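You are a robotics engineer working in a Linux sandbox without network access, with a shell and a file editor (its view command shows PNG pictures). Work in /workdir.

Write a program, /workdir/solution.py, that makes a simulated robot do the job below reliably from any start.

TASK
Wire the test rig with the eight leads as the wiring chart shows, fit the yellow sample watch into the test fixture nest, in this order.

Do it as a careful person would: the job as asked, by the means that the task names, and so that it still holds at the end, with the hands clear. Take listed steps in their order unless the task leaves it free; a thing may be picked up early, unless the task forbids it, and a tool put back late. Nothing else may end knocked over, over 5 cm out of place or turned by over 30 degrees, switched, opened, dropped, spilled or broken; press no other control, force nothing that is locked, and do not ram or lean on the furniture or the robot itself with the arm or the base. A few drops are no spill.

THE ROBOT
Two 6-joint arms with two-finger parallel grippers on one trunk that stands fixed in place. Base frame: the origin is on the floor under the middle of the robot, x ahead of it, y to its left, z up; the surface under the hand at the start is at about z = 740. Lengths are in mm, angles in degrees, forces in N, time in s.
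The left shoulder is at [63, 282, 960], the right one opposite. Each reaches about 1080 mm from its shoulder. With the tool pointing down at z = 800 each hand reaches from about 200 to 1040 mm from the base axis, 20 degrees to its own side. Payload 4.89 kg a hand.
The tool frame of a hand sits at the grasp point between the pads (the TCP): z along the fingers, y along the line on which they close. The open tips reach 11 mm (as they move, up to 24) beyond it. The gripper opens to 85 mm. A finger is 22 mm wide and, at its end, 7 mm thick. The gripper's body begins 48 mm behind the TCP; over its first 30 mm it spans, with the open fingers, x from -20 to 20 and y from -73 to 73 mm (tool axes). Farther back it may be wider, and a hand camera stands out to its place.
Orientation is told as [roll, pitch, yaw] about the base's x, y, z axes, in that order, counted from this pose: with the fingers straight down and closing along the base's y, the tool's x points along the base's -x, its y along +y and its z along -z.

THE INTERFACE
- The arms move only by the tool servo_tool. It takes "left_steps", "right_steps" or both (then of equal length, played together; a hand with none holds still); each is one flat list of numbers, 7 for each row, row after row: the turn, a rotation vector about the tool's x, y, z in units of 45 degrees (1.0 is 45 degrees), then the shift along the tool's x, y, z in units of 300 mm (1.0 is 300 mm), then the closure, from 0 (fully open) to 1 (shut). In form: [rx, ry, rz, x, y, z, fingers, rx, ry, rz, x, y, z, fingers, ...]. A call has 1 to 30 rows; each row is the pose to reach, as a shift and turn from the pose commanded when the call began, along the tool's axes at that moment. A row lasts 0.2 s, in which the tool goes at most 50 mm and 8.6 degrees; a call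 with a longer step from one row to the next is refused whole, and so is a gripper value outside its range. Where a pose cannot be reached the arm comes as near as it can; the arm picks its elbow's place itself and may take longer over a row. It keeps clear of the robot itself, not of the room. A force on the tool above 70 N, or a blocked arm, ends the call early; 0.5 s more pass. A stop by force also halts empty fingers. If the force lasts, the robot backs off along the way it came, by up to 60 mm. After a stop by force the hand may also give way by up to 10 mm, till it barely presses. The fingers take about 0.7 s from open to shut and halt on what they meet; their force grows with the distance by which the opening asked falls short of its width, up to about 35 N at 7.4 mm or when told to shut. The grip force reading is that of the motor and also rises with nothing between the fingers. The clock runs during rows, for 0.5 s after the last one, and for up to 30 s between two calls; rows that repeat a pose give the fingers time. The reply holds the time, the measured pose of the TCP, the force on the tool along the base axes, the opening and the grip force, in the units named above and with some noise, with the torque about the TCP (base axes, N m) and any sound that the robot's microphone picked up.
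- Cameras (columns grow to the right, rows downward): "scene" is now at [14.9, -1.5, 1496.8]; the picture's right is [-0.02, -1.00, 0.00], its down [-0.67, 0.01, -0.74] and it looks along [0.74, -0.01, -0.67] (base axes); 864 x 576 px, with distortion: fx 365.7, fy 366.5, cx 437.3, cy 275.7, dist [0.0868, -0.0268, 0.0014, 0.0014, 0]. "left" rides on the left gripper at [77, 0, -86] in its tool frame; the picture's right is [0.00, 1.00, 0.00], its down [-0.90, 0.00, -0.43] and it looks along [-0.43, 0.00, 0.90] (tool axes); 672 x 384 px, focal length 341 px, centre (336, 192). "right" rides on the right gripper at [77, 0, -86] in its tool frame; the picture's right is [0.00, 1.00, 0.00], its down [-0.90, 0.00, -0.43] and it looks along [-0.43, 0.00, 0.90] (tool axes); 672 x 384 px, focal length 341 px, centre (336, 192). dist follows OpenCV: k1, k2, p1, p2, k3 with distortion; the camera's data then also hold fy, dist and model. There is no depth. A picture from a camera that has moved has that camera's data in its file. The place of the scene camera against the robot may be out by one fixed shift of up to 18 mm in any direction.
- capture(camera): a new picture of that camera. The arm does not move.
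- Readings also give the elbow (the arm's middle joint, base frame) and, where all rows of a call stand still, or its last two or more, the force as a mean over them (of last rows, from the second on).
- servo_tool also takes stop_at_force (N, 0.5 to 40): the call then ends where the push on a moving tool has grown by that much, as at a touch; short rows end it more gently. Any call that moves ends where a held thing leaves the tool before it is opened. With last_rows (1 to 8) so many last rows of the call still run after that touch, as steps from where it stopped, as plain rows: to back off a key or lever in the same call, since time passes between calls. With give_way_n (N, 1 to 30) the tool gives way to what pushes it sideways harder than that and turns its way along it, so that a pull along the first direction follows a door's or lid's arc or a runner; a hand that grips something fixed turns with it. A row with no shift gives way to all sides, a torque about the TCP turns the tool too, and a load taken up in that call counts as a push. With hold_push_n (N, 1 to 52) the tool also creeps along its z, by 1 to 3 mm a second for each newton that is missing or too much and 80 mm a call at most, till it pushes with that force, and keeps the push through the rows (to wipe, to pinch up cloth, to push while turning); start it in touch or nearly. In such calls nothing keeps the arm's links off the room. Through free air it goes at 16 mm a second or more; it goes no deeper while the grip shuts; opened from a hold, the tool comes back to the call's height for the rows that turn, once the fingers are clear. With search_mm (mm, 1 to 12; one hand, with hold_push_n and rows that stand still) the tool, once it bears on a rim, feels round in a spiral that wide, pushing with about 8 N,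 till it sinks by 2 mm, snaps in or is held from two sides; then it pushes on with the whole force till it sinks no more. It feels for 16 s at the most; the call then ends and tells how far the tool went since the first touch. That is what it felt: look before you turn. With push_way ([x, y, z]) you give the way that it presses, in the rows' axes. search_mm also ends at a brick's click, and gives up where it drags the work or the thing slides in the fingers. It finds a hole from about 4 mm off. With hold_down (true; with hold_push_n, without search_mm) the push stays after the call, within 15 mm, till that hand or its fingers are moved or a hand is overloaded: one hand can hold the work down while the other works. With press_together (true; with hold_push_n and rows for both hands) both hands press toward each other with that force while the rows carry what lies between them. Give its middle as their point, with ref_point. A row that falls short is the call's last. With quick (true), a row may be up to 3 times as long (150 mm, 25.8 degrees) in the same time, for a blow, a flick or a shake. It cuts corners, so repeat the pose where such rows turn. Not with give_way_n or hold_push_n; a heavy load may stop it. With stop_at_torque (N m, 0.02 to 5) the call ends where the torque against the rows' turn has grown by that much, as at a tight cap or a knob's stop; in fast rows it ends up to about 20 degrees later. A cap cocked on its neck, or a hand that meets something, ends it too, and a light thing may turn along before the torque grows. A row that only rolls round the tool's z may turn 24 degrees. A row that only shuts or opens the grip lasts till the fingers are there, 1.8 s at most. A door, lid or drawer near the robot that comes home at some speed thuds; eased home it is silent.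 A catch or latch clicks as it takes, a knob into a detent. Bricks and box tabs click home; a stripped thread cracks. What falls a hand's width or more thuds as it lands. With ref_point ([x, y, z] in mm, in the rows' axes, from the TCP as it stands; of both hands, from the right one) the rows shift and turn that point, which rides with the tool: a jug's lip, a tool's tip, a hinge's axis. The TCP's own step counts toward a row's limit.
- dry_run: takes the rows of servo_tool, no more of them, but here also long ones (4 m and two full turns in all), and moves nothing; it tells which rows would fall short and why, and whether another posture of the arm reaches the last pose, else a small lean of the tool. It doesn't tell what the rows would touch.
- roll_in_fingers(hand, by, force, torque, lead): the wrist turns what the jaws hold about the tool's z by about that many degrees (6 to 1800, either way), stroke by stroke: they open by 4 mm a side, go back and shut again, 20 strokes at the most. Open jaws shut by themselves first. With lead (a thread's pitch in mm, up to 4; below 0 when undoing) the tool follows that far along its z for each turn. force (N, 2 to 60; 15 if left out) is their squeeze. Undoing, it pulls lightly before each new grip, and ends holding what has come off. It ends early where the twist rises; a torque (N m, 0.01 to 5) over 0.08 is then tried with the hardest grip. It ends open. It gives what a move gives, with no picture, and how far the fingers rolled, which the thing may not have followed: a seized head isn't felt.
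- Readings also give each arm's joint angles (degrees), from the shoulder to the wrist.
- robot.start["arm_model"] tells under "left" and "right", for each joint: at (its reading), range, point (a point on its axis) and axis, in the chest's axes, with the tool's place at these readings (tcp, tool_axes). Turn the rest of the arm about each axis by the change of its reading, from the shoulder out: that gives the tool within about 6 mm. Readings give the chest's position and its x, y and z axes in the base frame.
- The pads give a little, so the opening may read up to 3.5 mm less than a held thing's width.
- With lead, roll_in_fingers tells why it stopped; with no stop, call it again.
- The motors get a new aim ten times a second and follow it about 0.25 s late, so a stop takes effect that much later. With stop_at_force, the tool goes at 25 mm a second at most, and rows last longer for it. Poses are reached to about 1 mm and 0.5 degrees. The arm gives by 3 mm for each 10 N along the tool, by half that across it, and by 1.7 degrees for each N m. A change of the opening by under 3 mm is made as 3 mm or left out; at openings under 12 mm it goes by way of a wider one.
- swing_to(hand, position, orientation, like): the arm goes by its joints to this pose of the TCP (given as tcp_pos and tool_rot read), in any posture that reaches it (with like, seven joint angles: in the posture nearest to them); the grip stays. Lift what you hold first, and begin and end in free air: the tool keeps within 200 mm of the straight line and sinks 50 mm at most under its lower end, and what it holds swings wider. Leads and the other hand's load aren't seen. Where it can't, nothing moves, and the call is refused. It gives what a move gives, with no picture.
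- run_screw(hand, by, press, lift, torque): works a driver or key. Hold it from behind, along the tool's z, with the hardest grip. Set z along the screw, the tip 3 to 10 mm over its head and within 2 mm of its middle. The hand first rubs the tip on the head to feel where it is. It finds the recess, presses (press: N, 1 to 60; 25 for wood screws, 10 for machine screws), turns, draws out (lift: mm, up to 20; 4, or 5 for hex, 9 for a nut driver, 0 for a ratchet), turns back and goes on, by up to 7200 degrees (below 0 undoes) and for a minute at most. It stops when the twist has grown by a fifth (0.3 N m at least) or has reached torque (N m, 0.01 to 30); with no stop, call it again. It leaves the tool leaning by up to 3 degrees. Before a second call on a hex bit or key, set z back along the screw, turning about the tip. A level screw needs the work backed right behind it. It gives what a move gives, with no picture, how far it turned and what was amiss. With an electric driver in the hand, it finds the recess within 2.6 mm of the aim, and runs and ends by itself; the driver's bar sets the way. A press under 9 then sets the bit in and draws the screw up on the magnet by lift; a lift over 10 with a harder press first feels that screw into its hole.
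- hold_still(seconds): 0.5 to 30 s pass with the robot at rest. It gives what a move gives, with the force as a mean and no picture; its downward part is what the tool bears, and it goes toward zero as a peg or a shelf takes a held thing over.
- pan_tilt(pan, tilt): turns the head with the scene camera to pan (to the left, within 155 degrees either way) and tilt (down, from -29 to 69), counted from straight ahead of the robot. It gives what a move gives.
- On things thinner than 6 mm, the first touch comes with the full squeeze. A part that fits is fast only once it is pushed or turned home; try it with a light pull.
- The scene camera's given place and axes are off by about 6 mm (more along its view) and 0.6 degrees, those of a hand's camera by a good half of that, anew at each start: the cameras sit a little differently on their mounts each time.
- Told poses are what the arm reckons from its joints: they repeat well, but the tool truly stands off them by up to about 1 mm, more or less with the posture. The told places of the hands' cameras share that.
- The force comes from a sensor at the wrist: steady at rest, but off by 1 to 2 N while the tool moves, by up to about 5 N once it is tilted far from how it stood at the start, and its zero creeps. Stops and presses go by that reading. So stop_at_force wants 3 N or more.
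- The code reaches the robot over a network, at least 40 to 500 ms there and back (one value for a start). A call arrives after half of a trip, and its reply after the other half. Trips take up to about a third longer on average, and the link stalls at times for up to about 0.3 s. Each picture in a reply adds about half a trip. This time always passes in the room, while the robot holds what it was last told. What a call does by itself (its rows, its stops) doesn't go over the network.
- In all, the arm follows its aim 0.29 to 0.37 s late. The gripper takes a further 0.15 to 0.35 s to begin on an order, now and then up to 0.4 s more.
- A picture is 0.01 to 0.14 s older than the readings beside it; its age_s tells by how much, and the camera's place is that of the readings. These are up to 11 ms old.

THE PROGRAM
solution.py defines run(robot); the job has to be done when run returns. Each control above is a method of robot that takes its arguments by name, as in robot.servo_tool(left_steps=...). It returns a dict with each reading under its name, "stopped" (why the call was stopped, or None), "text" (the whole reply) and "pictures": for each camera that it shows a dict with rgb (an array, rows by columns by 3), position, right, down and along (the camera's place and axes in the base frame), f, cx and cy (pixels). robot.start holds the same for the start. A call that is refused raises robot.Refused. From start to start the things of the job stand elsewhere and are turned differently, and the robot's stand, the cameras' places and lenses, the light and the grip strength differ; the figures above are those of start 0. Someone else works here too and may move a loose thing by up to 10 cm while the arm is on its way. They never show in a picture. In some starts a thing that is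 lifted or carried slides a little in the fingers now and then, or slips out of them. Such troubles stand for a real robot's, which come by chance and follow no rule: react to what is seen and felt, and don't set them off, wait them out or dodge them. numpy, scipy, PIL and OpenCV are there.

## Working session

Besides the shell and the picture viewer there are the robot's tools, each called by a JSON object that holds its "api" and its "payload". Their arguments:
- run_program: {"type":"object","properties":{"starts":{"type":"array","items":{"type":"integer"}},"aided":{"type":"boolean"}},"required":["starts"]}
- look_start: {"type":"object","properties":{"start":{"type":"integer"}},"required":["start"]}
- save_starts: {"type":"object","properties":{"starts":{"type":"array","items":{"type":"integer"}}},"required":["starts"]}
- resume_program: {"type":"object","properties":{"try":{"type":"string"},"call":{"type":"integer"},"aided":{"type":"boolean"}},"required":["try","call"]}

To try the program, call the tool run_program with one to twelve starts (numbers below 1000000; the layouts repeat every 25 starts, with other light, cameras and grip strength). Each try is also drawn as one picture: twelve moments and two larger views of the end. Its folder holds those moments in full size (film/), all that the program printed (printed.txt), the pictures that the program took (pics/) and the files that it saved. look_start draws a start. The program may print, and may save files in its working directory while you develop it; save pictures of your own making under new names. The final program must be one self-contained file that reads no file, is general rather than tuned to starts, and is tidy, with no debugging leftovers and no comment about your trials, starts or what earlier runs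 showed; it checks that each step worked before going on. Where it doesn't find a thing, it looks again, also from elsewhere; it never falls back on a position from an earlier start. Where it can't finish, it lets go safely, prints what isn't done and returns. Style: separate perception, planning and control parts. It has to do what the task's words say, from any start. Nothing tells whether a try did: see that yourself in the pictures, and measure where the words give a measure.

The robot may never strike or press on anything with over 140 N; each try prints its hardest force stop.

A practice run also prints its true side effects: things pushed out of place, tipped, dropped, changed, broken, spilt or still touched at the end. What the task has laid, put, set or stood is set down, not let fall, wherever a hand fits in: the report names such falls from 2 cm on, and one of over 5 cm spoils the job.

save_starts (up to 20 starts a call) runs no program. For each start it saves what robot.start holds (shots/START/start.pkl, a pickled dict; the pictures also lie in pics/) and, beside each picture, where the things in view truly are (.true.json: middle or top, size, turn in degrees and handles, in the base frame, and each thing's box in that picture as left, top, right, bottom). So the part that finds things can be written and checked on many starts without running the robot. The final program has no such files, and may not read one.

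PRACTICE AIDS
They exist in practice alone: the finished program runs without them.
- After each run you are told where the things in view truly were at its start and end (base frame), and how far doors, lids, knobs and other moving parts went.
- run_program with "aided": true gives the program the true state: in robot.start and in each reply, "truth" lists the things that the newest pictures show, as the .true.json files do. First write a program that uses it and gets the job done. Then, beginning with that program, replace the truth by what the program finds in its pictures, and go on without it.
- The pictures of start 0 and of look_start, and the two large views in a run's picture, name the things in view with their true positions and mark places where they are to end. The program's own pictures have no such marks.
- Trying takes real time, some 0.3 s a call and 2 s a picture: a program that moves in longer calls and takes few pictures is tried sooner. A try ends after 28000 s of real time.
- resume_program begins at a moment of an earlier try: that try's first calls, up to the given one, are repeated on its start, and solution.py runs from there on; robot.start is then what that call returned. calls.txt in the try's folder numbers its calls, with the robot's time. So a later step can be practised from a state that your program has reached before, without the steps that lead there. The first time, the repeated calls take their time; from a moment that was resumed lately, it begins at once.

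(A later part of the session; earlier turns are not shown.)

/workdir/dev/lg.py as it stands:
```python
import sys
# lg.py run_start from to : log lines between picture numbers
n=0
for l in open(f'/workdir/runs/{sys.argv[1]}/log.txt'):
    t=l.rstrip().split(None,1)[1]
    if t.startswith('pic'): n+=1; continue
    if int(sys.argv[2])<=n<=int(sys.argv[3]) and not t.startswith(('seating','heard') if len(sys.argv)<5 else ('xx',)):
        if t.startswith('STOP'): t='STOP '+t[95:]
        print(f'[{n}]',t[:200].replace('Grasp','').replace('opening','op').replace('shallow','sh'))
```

View /workdir/tmp/m.png

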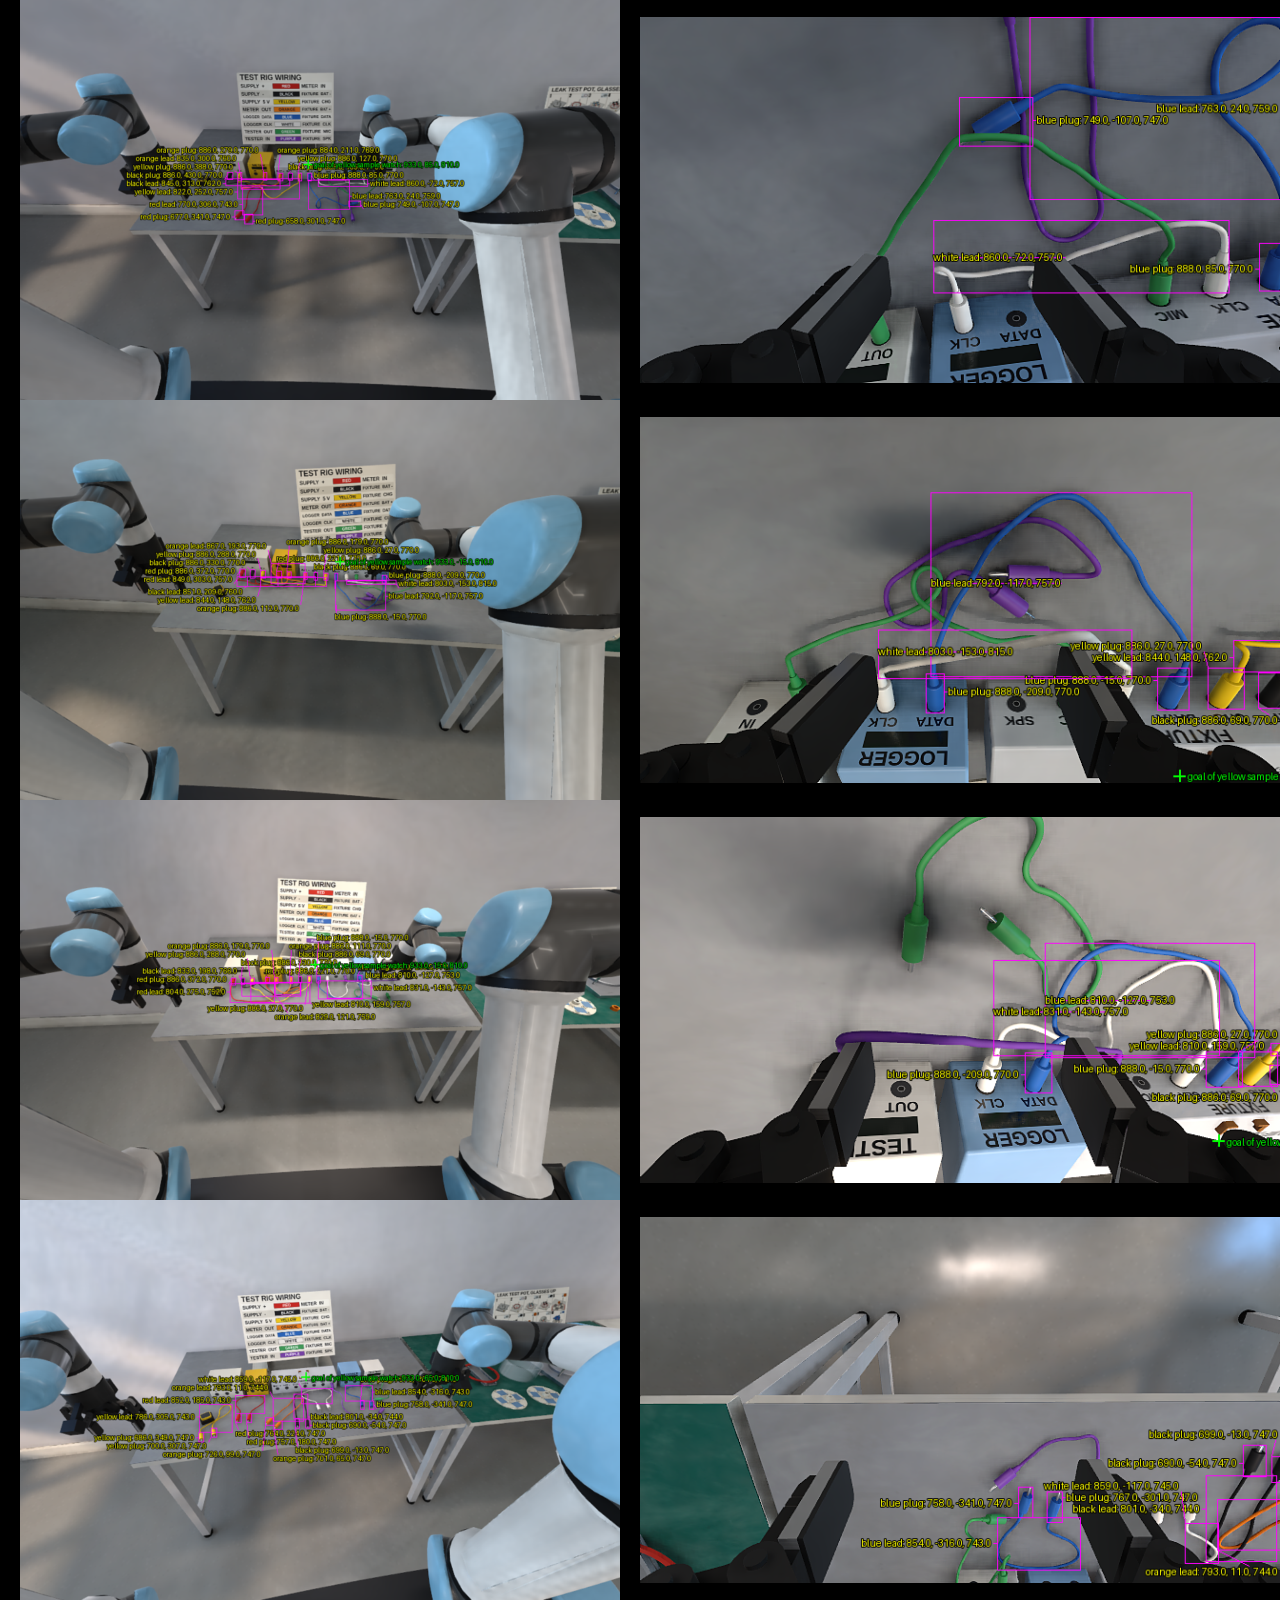

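```bash
cd /workdir && f() { echo "== $1"; python3 dev/lg.py 012_start$1 $2 $3 | grep -v 'width\|held\|poke (0.0, 0.0)\|push 5\|watch' | cut -c1-170; }; f 33 36 58; f 30 70 92; f 32 44 62
```

```text
== 33
[36] survey right red(760,194,-166) red(750,237,-167) bla(770,78,162) bla(757,36,162) yel(680,278,154) yel(660,238,155) ora(695,162,179) ora(693,119,178) blu(676,-272,168
[36] PLUG purple [ 779.  -190.5  747.3] 154 -> fixture spk right -154
[37] seen [ 778.5 -190.8  747.3] 154 0.86 moved [-0.5 -0.3 -0. ]
[37] grasp (twist=0.0, lean=8.0, along=0.0, op=24.0, sh=False, direct=True, cost=0.67) False []
[38] fit [-0.2  0.1 -1. ] height -1.0 pitch -1.5 0.82
[38] down True tips -0.4 [ 0.   0.1 -0.1]
[40] PLUG purple [ 798.6 -155.7  747.3] 152 -> tester in right -152
[41] seen [ 788.8 -159.1  747.3] 91 0.85 moved [-9.8 -3.4  0. ]
[41] grasp (twist=0.0, lean=4.0, along=-6.0, op=18.0, sh=False, direct=True, cost=1.8299999999999998) True [ 9. 10. 11. 12.]
[42] fit [-0.3  0.2 -0.9] height -0.9 pitch 1.4 0.79
[42] STOP  [ 788.6 -166.   771.3] [ 0.4 -0.9  1.2]
[42] down True tips 6.1 [-0.1 -0.8  6.3]
[42] TROUBLE the fingers came down on something beside the purple plug
[45] survey right red(760,194,-166) red(750,237,-167) bla(757,36,162) bla(770,78,162) yel(680,278,154) yel(660,238,155) ora(695,162,179) ora(693,119,178) blu(676,-272,168
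[45] PLUG purple [ 790.4 -158.8  747.3] 87 -> tester in right -87
[46] seen [ 790.7 -158.6  747.3] 88 0.83 moved [0.3 0.3 0. ]
[46] grasp (twist=0.0, lean=4.0, along=-9.0, op=18.0, sh=False, direct=True, cost=2.1) True [10. 11.]
[47] fit [-0.   0.  -0.2] height -0.2 pitch 0.2 0.79
[47] STOP  [ 791.  -168.1  773.1] [-0.3  0.2  2.2]
[47] astray [-1.2 -1.2 -1.2] [0.1 0.1 0.9]
[47] down True tips 7.9 [-0.5 -0.4  7.1]
[47] TROUBLE the fingers came down on something beside the purple plug
[50] survey right red(760,194,-166) red(750,237,-167) bla(757,36,162) bla(770,78,162) yel(680,278,154) yel(660,238,155) ora(695,162,179) ora(693,119,178) blu(676,-272,168
[50] PLUG purple [ 791.8 -158.5  747.3] 85 -> tester in right -85
[51] seen [ 792.1 -158.3  747.3] 86 0.83 moved [0.3 0.2 0. ]
[51] grasp (twist=0.0, lean=4.0, along=-9.0, op=18.0, sh=False, direct=True, cost=2.1) True [11. 12.]
[52] fit [-0.1 -0.1  0.6] height 0.6 pitch 0.9 0.8
[52] STOP  [ 792.1 -168.2  771.4] [ 0.6 -0.1  2.4]
[52] down True tips 6.1 [ 0.1 -0.2  5.9]
[52] TROUBLE the fingers came down on something beside the purple plug
[55] survey right red(760,194,-166) red(750,237,-167) bla(757,36,162) bla(771,78,162) yel(680,278,154) yel(660,238,155) ora(695,162,179) ora(693,119,178) blu(676,-272,168
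[55] PLUG black [757.2  36.  747.2] 162 -> fixture bat- left 198
[56] seen [756.8  37.2 746.6] 162 0.97 moved [-0.4  1.2 -0.6]
[56] grasp (twist=8.0, lean=4.0, along=-3.0, op=24.0, sh=False, direct=True, cost=1.52) False []
[57] fit [-0.2 -0.  -0.6] height -0.6 pitch 2.3 0.88
[57] STOP  [760.   36.2 767.7] [-0.2  0.7  1.5]
[57] down True tips 3.3 [-0.9  0.1  3. ]
== 30
[73] survey right yel(674,372,176) yel(671,328,176) ora(716,95,-170) ora(708,138,-169) gre(709,-355,167) gre(700,-398,167) pur(762,-144,-139) pur(755,-123,-122) gaps {} 8
[73] PLUG purple [ 755.3 -123.5  747.3] -122 -> tester in right 122
[74] seen [ 754.8 -124.   747.3] -122 0.88 moved [-0.5 -0.5  0. ]
[74] grasp (twist=0.0, lean=4.0, along=-9.0, op=18.0, sh=False, direct=True, cost=4.1) False []
[75] fit [-0.1 -0.  -0.8] height -0.8 pitch 0.9 0.94
[75] STOP  [ 760.4 -115.   775. ] [-0.1 -0.1  0.1]
[75] down True tips 9.8 [ 0.3 -0.4 10.3]
[75] TROUBLE the fingers came down on something beside the purple plug
[79] survey right yel(674,372,176) yel(671,328,176) ora(716,95,-169) ora(708,138,-169) gre(710,-355,167) gre(700,-399,167) pur(757,-124,-122) pur(763,-144,-138) gaps {} 8
[79] PLUG purple [ 762.6 -144.   747.3] -138 -> fixture spk right 138
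[80] seen [ 762.  -144.1  747.3] -138 0.88 moved [-0.6 -0.2  0. ]
[80] grasp (twist=0.0, lean=4.0, along=-3.0, op=18.0, sh=False, direct=True, cost=33.56) False []
[81] fit [-0.1 -0.1 -0.9] height -0.9 pitch 0.5 0.92
[81] STOP  [ 766.4 -142.1  777.3] [ 0.7 -0.4  0.8]
[81] down True tips 12.1 [ 0.1  0.4 12.2]
[81] TROUBLE the fingers came down on something beside the purple plug
[83] survey right yel(674,372,176) yel(671,328,176) ora(708,138,-169) ora(716,95,-170) gre(710,-355,167) gre(700,-398,167) pur(763,-143,-138) pur(757,-124,-122) gaps {} 8
[83] PLUG purple [ 757.  -123.9  747.3] -122 -> tester in right 122
[84] seen [ 757.  -124.1  747.3] -121 0.85 moved [ 0.  -0.2  0. ]
[84] grasp (twist=0.0, lean=4.0, along=-12.0, op=18.0, sh=False, direct=True, cost=4.37) False []
[85] fit [-0.2  0.1 -0.1] height -0.1 pitch 0.8 0.9
[85] STOP  [ 763.8 -112.3  767.2] [ 0.1 -0.3  0.6]
[85] down True tips 1.9 [-0.2  0.1  2.3]
[87] PLUG purple [ 763.1 -143.4  747.3] -138 -> fixture spk right 138
[88] seen [ 761.6 -148.7  747.3] 129 0.97 moved [-1.4 -5.3  0. ]
[88] grasp (twist=0.0, lean=4.0, along=-3.0, op=18.0, sh=False, direct=True, cost=1.5599999999999998) False []
[89] fit [ 0.1 -0.1  0.2] height 0.2 pitch -1.8 0.93
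[89] STOP  [ 764.8 -151.9  768. ] [-0.9 -0.1  1.9]
[89] down True tips 2.7 [0.  0.1 3.3]
[92] survey right yel(674,372,176) yel(671,328,176) ora(716,95,-169) ora(708,138,-169) gre(700,-398,167) gre(709,-355,167) gaps {} 10 hidden {'fixture mic'}
[92] PLUG orange [708.4 138.  747. ] -169 -> fixture bat+ left 169
== 32
[48] survey right red(748,189,176) red(745,145,176) bla(745,-33,-170) bla(737,10,-170) yel(682,306,-152) yel(702,267,-152) ora(655,-16,-174) ora(651,28,-174) whi(713,-141
[48] PLUG purple [ 785.8 -189.7  747.3] -146 -> tester in right 146
[49] seen [ 785.2 -190.7  747.3] -145 0.72 moved [-0.6 -1.   0. ]
[49] grasp (twist=0.0, lean=4.0, along=-3.0, op=24.0, sh=True, direct=True, cost=34.2) False []
[50] fit [-0.1 -0.1 -0.9] height -0.9 pitch -1.2 0.69
[50] STOP  [ 789.2 -188.9  778.5] [-0.8 -0.3  1.1]
[50] down True tips 13.4 [ 0.3 -0.6  9.4]
[50] TROUBLE the fingers came down on something beside the purple plug
[53] survey right red(748,189,176) red(745,145,176) bla(745,-33,-170) bla(737,10,-169) yel(682,306,-152) yel(702,267,-152) ora(655,-15,-174) ora(651,28,-174) whi(728,-99,
[53] PLUG purple [ 793.1 -203.1  747.3] -149 -> fixture spk right 149
[54] seen [ 792.3 -203.9  747.3] -149 0.73 moved [-0.9 -0.8  0. ]
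[54] grasp (twist=0.0, lean=4.0, along=-3.0, op=24.0, sh=True, direct=True, cost=34.2) False []
[55] fit [-0.1  0.  -0.5] height -0.5 pitch 0.6 0.69
[55] STOP  [ 796.5 -201.5  778.5] [-0.4 -0.2  0.8]
[55] down True tips 13.5 [0.4 0.1 9.6]
[55] TROUBLE the fingers came down on something beside the purple plug
[56] survey right red(748,189,176) red(745,145,176) bla(745,-33,-170) bla(737,10,-169) yel(682,306,-152) yel(702,267,-152) ora(651,28,-174) ora(655,-16,-174) whi(713,-141
[56] PLUG purple [ 785.9 -189.7  747.3] -147 -> tester in right 147
[57] seen [ 785.2 -190.5  747.3] -145 0.75 moved [-0.8 -0.8  0. ]
[57] grasp (twist=0.0, lean=4.0, along=-3.0, op=24.0, sh=True, direct=True, cost=34.2) False []
[58] fit [-0.1  0.1 -0.4] height -0.4 pitch -0.5 0.74
[58] STOP  [ 789.  -188.   778.3] [ 1.  -0.4  1.9]
[58] down True tips 13.2 [ 0.2 -0.   9.6]
[58] TROUBLE the fingers came down on something beside the purple plug
[61] survey right red(748,189,176) red(745,145,176) bla(745,-33,-170) bla(737,10,-168) yel(682,306,-152) yel(702,267,-152) ora(655,-16,-174) ora(651,28,-174) whi(713,-141
[61] PLUG red [748.4 189.1 746.6] 176 -> meter in left 184
[62] seen [747.4 188.4 747. ] 176 0.97 moved [-1.  -0.7  0.5]
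[62] grasp (twist=4.0, lean=4.0, along=-3.0, op=24.0, sh=False, direct=True, cost=0.36) False []
```

```bash
cd /workdir && f() { echo "== $1"; python3 dev/lg.py 012_start$1 $2 $3 | grep -v 'width\|held\|watch' | cut -c1-170; }; f 27 67 78;  f 27 103 108; f 29 98 101; f 30 110 116; f 31 33 36; f 25 134 138
```

```text
== 27
[67] fit [-0.   0.1 -0.3] height -0.3 pitch -0.3 0.95
[67] down False tips -0.3 [-0.1 -0.2 -1.2]
[67] astray [ 1.8 -0.2 -0.9] [ 0.1 -1.5  0.3]
[69] poke (0.0, 0.0) depth 5.0 load [-4.5 -0.2  0.4] off [-0.3  0.1]
[69] push 5.0 gap 3.0 load [-26.7  -2.6   4.1] off [0.3 0.8]
[69] push 8.0 gap 2.7 load [-35.9  -4.    5.5] off [0.4 0.9]
[69] push 11.0 gap 0.9 load [-38.   -4.5   4.5] off [ 0.3 -0.7]
[73] survey right bla(663,50,-143) bla(689,15,-143) yel(685,341,161) yel(699,382,161) blu(733,-244,-163) blu(746,-287,-163) pur(758,-139,160) pur(748,-154,145) gaps {'fix
[73] PRESS fixture mic
[73] shoulder 6.0 gap 1.6 [-24.2  -1.9   1.9]
[73] shoulder 10.0 gap 1.4 [-32.8  -3.4   4. ]
[73] shoulder 14.0 gap 1.1 [-46.   -3.7   6.7]
[73] PLUG purple [ 757.9 -138.9  746.8] 160 -> tester in right -160
[74] seen [ 757.4 -138.9  746.8] 160 0.87 moved [-0.5 -0.1  0. ]
[74] grasp (twist=0.0, lean=0.0, along=-17.0, op=18.0, sh=False, direct=False, cost=9.620000000000001) False []
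[75] fit [-0.3  0.1 -1.5] height -1.5 pitch 2.1 0.89
[75] down True tips 0.0 [-0.5 -0.3  0. ]
[75] lay [ 709.1 -354.7  765.2]
[75] STOP  [ 708.8 -354.1  768.4] [-0.8  0.9  1.4]
[78] survey right bla(689,16,-143) bla(663,51,-144) yel(685,341,161) yel(699,382,161) blu(746,-287,-163) blu(733,-245,-163) pur(716,-222,-173) pur(724,-357,3) gaps {'fixt
[78] PRESS fixture mic
[78] shoulder 6.0 gap 1.6 [-24.5  -2.2   3.5]
[78] shoulder 10.0 gap 1.5 [-37.9  -4.3   6.3]
[78] shoulder 14.0 gap 1.3 [-47.1  -4.4   8.4]
[78] PLUG blue [ 745.7 -286.9  746.9] -163 -> fixture data right 163
== 27
[103] fit [ 0.1  0.1 -0.1] height -0.1 pitch -0.6 0.94
[103] down True tips -0.2 [ 0.  -0.1 -0.3]
[105] poke (0.0, 0.0) depth 4.4 load [-5.6 -0.6  0.1] off [ 0.3 -0.5]
[105] push 5.0 gap 3.0 load [-25.   -3.7   4.4] off [0.4 0. ]
[105] push 8.0 gap 2.5 load [-32.2  -2.8   5.3] off [ 0.4 -0.1]
[105] push 11.0 gap 1.5 load [-37.3  -3.5   6.2] off [ 0.4 -0.8]
[107] survey right bla(689,15,-143) bla(663,50,-144) yel(685,341,161) yel(699,382,161) gaps {'fixture mic': np.float64(4.5), 'fixture spk': np.float64(2.2)} 12 hidden {'f
[107] PRESS fixture spk
[107] shoulder 6.0 gap 1.7 [-24.7  -1.6   2.8]
[107] shoulder 10.0 gap 0.4 [-31.   -2.6   1.9]
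[107] PLUG yellow [684.6 340.8 746.6] 161 -> supply 5 V left -161
[108] seen [684.1 340.8 746.6] 161 0.97 moved [-0.5 -0.1 -0. ]
[108] grasp (twist=0.0, lean=4.0, along=-3.0, op=24.0, sh=False, direct=True, cost=0.2) False []
== 29
[98] fit [-0.1 -0.1  0.3] height 0.3 pitch 4.2 0.89
[98] down False tips 0.9 [-0.1 -0.1 -0.3]
[100] poke (0.0, 0.0) depth 0.5 load [-20.   -1.9   1.3] off [0.4 0.4]
[100] poke (0.0, 1.8) depth 4.7 load [-7.2 -0.8  1. ] off [0.1 0.1]
[100] push 5.0 gap 3.4 load [-27.3  -2.8   3.1] off [ 0.1 -0.4]
[100] push 8.0 gap 1.1 load [-29.1  -3.3   2.2] off [ 0.4 -1.1]
[100] push 11.0 gap -0.6 load [-31.3  -3.5  -0.1] off [ 0.4 -1.5]
[100] PRESS fixture clk
[100] shoulder 6.0 gap 1.9 [-24.7  -2.5   4.2]
[100] shoulder 10.0 gap 1.9 [-34.1  -4.1   3.8]
[100] shoulder 14.0 gap 1.1 [-45.1  -3.1   5.3]
[100] PLUG white [710.4 -28.4 746. ] 177 -> logger clk right -177
[101] TROUBLE the white plug is not where it was
== 30
[111] poke (0.0, 0.0) depth 4.8 load [-6.6  0.1  1.4] off [ 0.2 -0.4]
[111] push 5.0 gap 2.5 load [-26.4  -3.6   4.8] off [0.5 0.1]
[111] push 8.0 gap 1.4 load [-30.6  -3.9   4.4] off [ 0.7 -0.7]
[111] push 11.0 gap 0.0 load [-34.8  -4.1   3.6] off [ 0.7 -1.5]
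[115] survey right yel(671,328,176) yel(674,372,176) gaps {'fixture mic': np.float64(4.4)} 14 hidden {'fixture mic'}
[115] PRESS fixture mic
[115] shoulder 6.0 gap -0.2 [-15.9  -0.1   1.4]
[115] STOP  [854.7 -98.9 790.7] [ 0.   0.  -0.5]
[115] PLUG yellow [670.9 328.5 747.4] 176 -> supply 5 V left -176
[116] seen [670.6 329.2 747.4] 176 0.97 moved [-0.3  0.7  0. ]
[116] grasp (twist=0.0, lean=4.0, along=-3.0, op=24.0, sh=False, direct=True, cost=0.2) False []
== 31
[33] fit [ 0.4 -0.1  1.9] height 1.9 pitch -17.6 0.81
[33] down False tips 3.1 [ 0.5 -0.1  0.3]
[35] poke (0.0, 0.0) depth 5.0 load [-6.6  0.8  2.1] off [-1. -0.]
[35] push 5.0 gap 2.2 load [-25.3   5.9   6.5] off [-0.4  0.5]
[35] push 8.0 gap 2.2 load [-34.7   7.9   7.5] off [-0.5  0.6]
[35] push 11.0 gap -0.7 load [-34.7   7.8   5.6] off [-0.6 -0.6]
== 25
[134] survey right  gaps {} 16 hidden set()
[136] tilt [-1.1 -0. ] 0.89
[136] STOP  [750.4 392.3 789.1] [-0.3  0.5  0.7]
[136] TROUBLE the left hand was stopped on its way
[136] STOP  [750.9 393.  774.4] [0.  0.6 2. ]
[138] tilt [-0.7  6.6] 0.92
```

```bash
cd /workdir; ls; ls src dev runs; wc -l src/*.py; cat dev/build.sh
```

```text
dev
pics
runs
shots
solution.py
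src
start0
tmp
dev:
build.sh
explore_base.py
lg.py
lib.py
mont.py
pic.py
sum.py
t1.py
t10.py
t11.py
t12.py
t13.py
t2.py
t3.py
t4.py
t5.py
t6.py
t7.py
t8.py
t9.py
t_calposes.py
t_sock.py
util.py
x_collect.py
x_watch.py
xbase.py

runs:
002_start0
003_start0
004_start0
005_start1
005_start10
005_start11
005_start2
005_start25
005_start3
005_start4
005_start5
005_start6
005_start7
005_start8
005_start9
007_start1
007_start10
007_start11
007_start2
007_start25
007_start3
007_start4
007_start5
007_start6
007_start7
007_start8
007_start9
008_start25
009_start1
009_start7
010_start1
010_start3
010_start4
011_start11
011_start6
012_start25
012_start26
012_start27
012_start28
012_start29
012_start30
012_start31
012_start32
012_start33
012_start34
012_start35
012_start36

src:
00_head.py
05_debug.py
10_geometry.py
20_view.py
21_colour.py
22_rig.py
23_plugs.py
24_watch.py
25_bench.py
30_reach.py
31_plan.py
40_arm.py
50_work.py
60_job.py
   78 src/00_head.py
    8 src/05_debug.py
   84 src/10_geometry.py
   66 src/20_view.py
  166 src/21_colour.py
   92 src/22_rig.py
  172 src/23_plugs.py
   78 src/24_watch.py
   77 src/25_bench.py
   52 src/30_reach.py
  247 src/31_plan.py
  128 src/40_arm.py
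  366 src/50_work.py
  187 src/60_job.py
 1801 total
#!/bin/bash
# usage: build.sh [extra files]  -> solution.py
cd /workdir; cat src/[0-9]*.py "$@" > solution.py; python3 -m py_compile solution.py && rm -rf __pycache__
```

```bash
cd /workdir; cat src/00_head.py src/05_debug.py src/10_geometry.py src/25_bench.py src/30_reach.py
```

```text
"""Wire the test rig as its chart shows, then fit the sample watch into the nest.

The parts are: what is known of the things, geometry, perception, planning,
control and the job itself. Lengths are in mm, angles in degrees, forces in N.
"""
import itertools
from collections import Counter
from dataclasses import dataclass, replace
from functools import lru_cache

import cv2
import numpy as np
from scipy import ndimage
from scipy.optimize import least_squares
from scipy.spatial.transform import Rotation

# ---------------------------------------------------------------------------
# What is known of the things
# ---------------------------------------------------------------------------

CHART = {
    "red": ("supply +", "meter in"),
    "black": ("supply -", "fixture bat-"),
    "yellow": ("supply 5 V", "fixture chg"),
    "orange": ("meter out", "fixture bat+"),
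    "blue": ("logger data", "fixture data"),
    "white": ("logger clk", "fixture clk"),
    "green": ("tester out", "fixture mic"),
    "purple": ("tester in", "fixture spk"),
}
LEAD_OF = {socket: colour for colour, sockets in CHART.items() for socket in sockets}

# The rig's frame sits in its middle socket: x into the boxes, y to the left, z up.
SOCKETS = {
    "supply +": 387.0, "supply -": 345.0, "supply 5 V": 303.0,
    "meter in": 236.0, "meter out": 194.0,
    "fixture bat+": 126.0, "fixture bat-": 84.0, "fixture chg": 42.0, "fixture data": 0.0,
    "fixture clk": -42.0, "fixture mic": -84.0, "fixture spk": -126.0,
    "logger data": -194.0, "logger clk": -236.0,
    "tester out": -303.0, "tester in": -345.0,
}
SOCKET_HEIGHT = 30.0
SOCKET_RADIUS = 8.0
BOXES = (  # right side, left side and top
    (275.0, 415.0, 71.0), (168.0, 262.0, 56.0), (-151.0, 151.0, 41.0),
    (-262.0, -168.0, 56.0), (-371.0, -277.0, 56.0),
)
BOX_DEPTH = 110.0
CHART_STAND = 125.0
NEST = np.array([33.0, 0.0, 40.0])
BENCH_HEIGHT = 740.0
BENCH_FRONT = -284.0
BENCH_HALF = 700.0

# A plug's frame sits in the middle of its body, with x toward the pin.
PLUG_RADIUS = 7.0
PLUG_HALF = 14.0
SLEEVE = 10.0
PIN = {colour: 10.0 if colour in ("red", "black", "yellow", "orange") else 14.0 for colour in CHART}
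HOME_GAP = 1.8
CORD_RADIUS = 2.0
CORD_LENGTH = 330.0
LEAD_HANG = 400.0

# The watch is fixed on a black base; its frame sits in the middle of the glass.
WATCH_CASE = np.array([39.0, 32.5, 0.0])
WATCH_BASE = np.array([47.0, 40.0, 18.0])
WATCH_HEIGHT = 28.5
WATCH_RIM = 2.7
WATCH_CORNER = 7.0

FULL_OPENING = 85.0
LOOK_OPENING = 45.0
WATCH_OPENING = 49.0
FINGER_HALF = 11.0
LIFT = 55.0
CAMERA_PLACE = np.array([77.0, 0.0, -86.0])

import time as _time
_T0 = _time.time()
np.set_printoptions(suppress=True, precision=1, linewidth=200)
_LOG = []
def log(*words):
    _LOG.append(f"{_time.time() - _T0:4.0f} " + " ".join(str(w) for w in words))
    if "STARTS" not in globals():
        open("log.txt", "a").write(_LOG[-1] + "\n")

# ---------------------------------------------------------------------------
# Geometry
# ---------------------------------------------------------------------------

X, Y, Z = np.eye(3)
FINGERS_DOWN = np.diag([-1.0, 1.0, -1.0])


def unit(vector):
    return np.asarray(vector, float) / np.linalg.norm(vector)


def wrap(angle):
    return (angle + 180.0) % 360.0 - 180.0


def turn(axis, angle):
    return Rotation.from_rotvec(np.asarray(axis, float) * angle, degrees=True).as_matrix()


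def frame(position=(0.0, 0.0, 0.0), axes=np.eye(3)):
    pose = np.eye(4)
    pose[:3, :3], pose[:3, 3] = axes, position
    return pose


def small_frame(six):
    """A frame from a shift and a rotation vector."""
    return frame(six[:3], Rotation.from_rotvec(six[3:6], degrees=True).as_matrix())


def shifted(pose, by):
    return frame(pose[:3, 3] + by, pose[:3, :3])


def inverse(pose):
    return frame(-pose[:3, :3].T @ pose[:3, 3], pose[:3, :3].T)


def apply(pose, points):
    return np.asarray(points, float) @ pose[:3, :3].T + pose[:3, 3]


def turn_between(start, end):
    return Rotation.from_matrix(start[:3, :3].T @ end[:3, :3]).as_rotvec(degrees=True)


def between(start, end, share):
    position = start[:3, 3] + share * (end[:3, 3] - start[:3, 3])
    return frame(position, start[:3, :3] @ turn(turn_between(start, end), share))


def heading_of(vector):
    return float(np.degrees(np.arctan2(vector[1], vector[0])))


def tool_axes(heading, lean=0.0, bank=0.0):
    """Axes of a hand whose camera looks along a heading, the fingers leaning that way."""
    return turn(Z, heading) @ turn(X, bank) @ turn(Y, -lean) @ FINGERS_DOWN


def grid(*ranges):
    return np.stack(np.meshgrid(*ranges, indexing="ij"), -1)


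def tip_reach(opening):
    """How far the fingertips reach beyond the TCP."""
    return float(np.interp(opening, [0, 22, 30, 50, 70, 85], [24.2, 24.2, 23.6, 21.0, 16.5, 11.0]))


def hand_pieces(opening):
    """The hand as convex pieces, each given by its corners in the tool frame."""
    half, tip = opening / 2, tip_reach(opening)
    pieces = []
    for side in (-1, 1):
        pad = [(11, half, tip), (11, half + 8, tip), (11, half, tip - 37), (11, half + 12, tip - 37)]
        links = [(14, half, tip - 37), (14, half + 26, tip - 44), (20, 8, -60), (20, 62 + opening / 7, -68)]
        for outline in (pad, links):
            pieces.append(np.array([(x * s, y * side, z) for x, y, z in outline for s in (-1, 1)], float))
    pieces.append(grid([-57.0, 100.0], [-16.0, 16.0], [-130.0, -84.0]).reshape(-1, 3))
    pieces.append(grid([-42.0, 42.0], [-42.0, 42.0], [-200.0, -92.0]).reshape(-1, 3))
    return pieces



# ---------------------------------------------------------------------------
# Perception: the state of the bench
# ---------------------------------------------------------------------------

class Bench:
    """What is known so far of the leads, the sockets and the watch."""

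    def __init__(self):
        self.loose = []
        self.gaps = {}
        self.tried_home = set()
        self.hidden = set()
        self.setbacks = []
        self.watch = None
        self.cover = {colour: np.zeros(bench_cells(np.eye(4), 0.0).shape[:2], bool) for colour in CHART}

    def open_sockets(self, colour):
        return [socket for socket in CHART[colour] if socket not in self.gaps]

    def short_sockets(self):
        return [socket for socket, gap in self.gaps.items() if gap > HOME_GAP]

    def wired(self):
        return len(self.gaps) == len(SOCKETS) and not self.short_sockets()

    def setbacks_at(self, plug):
        """How often this plug could not be taken where it lies."""
        return sum(other.colour == plug.colour and np.linalg.norm(other.place - plug.place) < 15.0
                   for other in self.setbacks)

    def forget(self, plug):
        self.loose = [other for other in self.loose
                      if other.colour != plug.colour or np.linalg.norm(other.place - plug.place) > 12.0]

    def update(self, pictures, rig):
        self.update_sockets(pictures, rig)
        self.update_plugs(pictures, rig)
        cells = bench_cells(rig, CORD_RADIUS)
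        nearness = [np.where(picture.view.sees(cells), np.linalg.norm(cells - picture.view.eye, axis=-1), np.inf)
                    for picture in pictures]
        for index, picture in enumerate(pictures):
            best = (np.argmin(nearness, 0) == index) & np.isfinite(nearness[index])
            for colour, cover in self.cover.items():
                cover[best] = picture.shows(colour, cells)[0][best] > 0.5

    def update_sockets(self, pictures, rig):
        for socket, colour in LEAD_OF.items():
            near = [picture for picture in pictures
                    if abs((inverse(rig) @ picture.view.camera)[1, 3] - SOCKETS[socket]) < 75.0]
            if not near:
                continue
            if any(see_socket(picture.view, rig, socket, 3.0) is not None for picture in near):
                self.gaps.pop(socket, None)
                self.tried_home.discard(socket)
                self.hidden.discard(socket)
                continue
            gap = seating(near, rig, colour, socket)
            if gap is not None and (socket not in self.tried_home or gap > 2 * HOME_GAP):
                self.gaps[socket] = gap
            if socket not in self.gaps:
                self.hidden.add(socket)

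    def update_plugs(self, pictures, rig):
        unseen = [plug for plug in self.loose
                  if not any(picture.view.sees(apply(plug.pose, flat_points([-45, 45], [-20, 20]))).all()
                             for picture in pictures)]
        self.loose = []
        for colour in CHART:
            missing = len(self.open_sockets(colour))
            found = [plug for picture in pictures if missing for plug in find_plugs(picture, rig, colour)]
            found += [replace(plug, likeness=min(plug.likeness, 0.85)) for plug in unseen if plug.colour == colour]
            if self.watch is not None:
                found = [plug for plug in found
                         if plug.likeness > 0.9 or np.linalg.norm((plug.place - self.watch[:3, 3])[:2]) > 45.0]
            self.loose += distinct(found)[:missing]

# ---------------------------------------------------------------------------
# Planning: what an arm can reach
# ---------------------------------------------------------------------------

class Reach:
    """The closed-form part of an arm's kinematics: spare length and wrist roll."""

    def __init__(self, model, chest):
        points, axes = np.array(model["point"]), np.array(model["axis"])
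        tcp, along = np.array(model["tcp"]), np.array(model["tool_axes"])[2]
        across = axes[1]

        def in_plane(vector):
            return np.linalg.norm(vector - across * (vector @ across))

        self.shoulder = np.array([*points[0][:2], points[1][2]]) + chest
        self.length = in_plane(points[3] - points[1]) + in_plane(points[4] - points[3])
        self.hand = (tcp - points[5]) @ along
        wrist = tcp - self.hand * along
        self.wrist = in_plane(wrist - points[4])
        self.offset = (wrist - points[0]) @ across
        self.roll_limit = model["range"][6][1] - 1.5

    def solve(self, pose):
        """The length that the arm has to spare at a pose, and its last joint's angle."""
        along = pose[:3, 2]
        wrist = pose[:3, 3] - self.hand * along - self.shoulder
        bearing = np.arctan2(wrist[1], wrist[0]) - np.arcsin(self.offset / np.hypot(*wrist[:2]))
        across = np.array([-np.sin(bearing), np.cos(bearing), 0.0])
        ahead = unit(np.cross(along, across))
        spare = self.length - np.linalg.norm(wrist - self.offset * across - self.wrist * ahead)
        roll = np.degrees(np.arctan2(-pose[:3, 1] @ ahead, pose[:3, 1] @ np.cross(ahead, along)))
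        return float(spare), float(roll)

    def allows(self, pose, spare=8.0):
        length, roll = self.solve(pose)
        return length >= spare and abs(roll) <= self.roll_limit

    def swing(self, start, end):
        """Poses from one to the other that roll the wrist the way its joint allows."""
        first, last = self.solve(start)[1], self.solve(end)[1]
        count = int(max(np.ceil(abs(last - first) / 15), np.ceil(np.linalg.norm((end - start)[:3, 3]) / 80), 1))
        poses = []
        for share in np.linspace(0, 1, count + 1)[1:-1]:
            blend = start + share * (end - start)
            along = unit(blend[:3, 2])
            across = unit(np.cross(X, along))
            pose = frame(blend[:3, 3], np.column_stack([np.cross(across, along), across, along]))
            poses.append(pose @ frame(axes=turn(-Z, first + share * (last - first) - self.solve(pose)[1])))
        return poses + [end]
```

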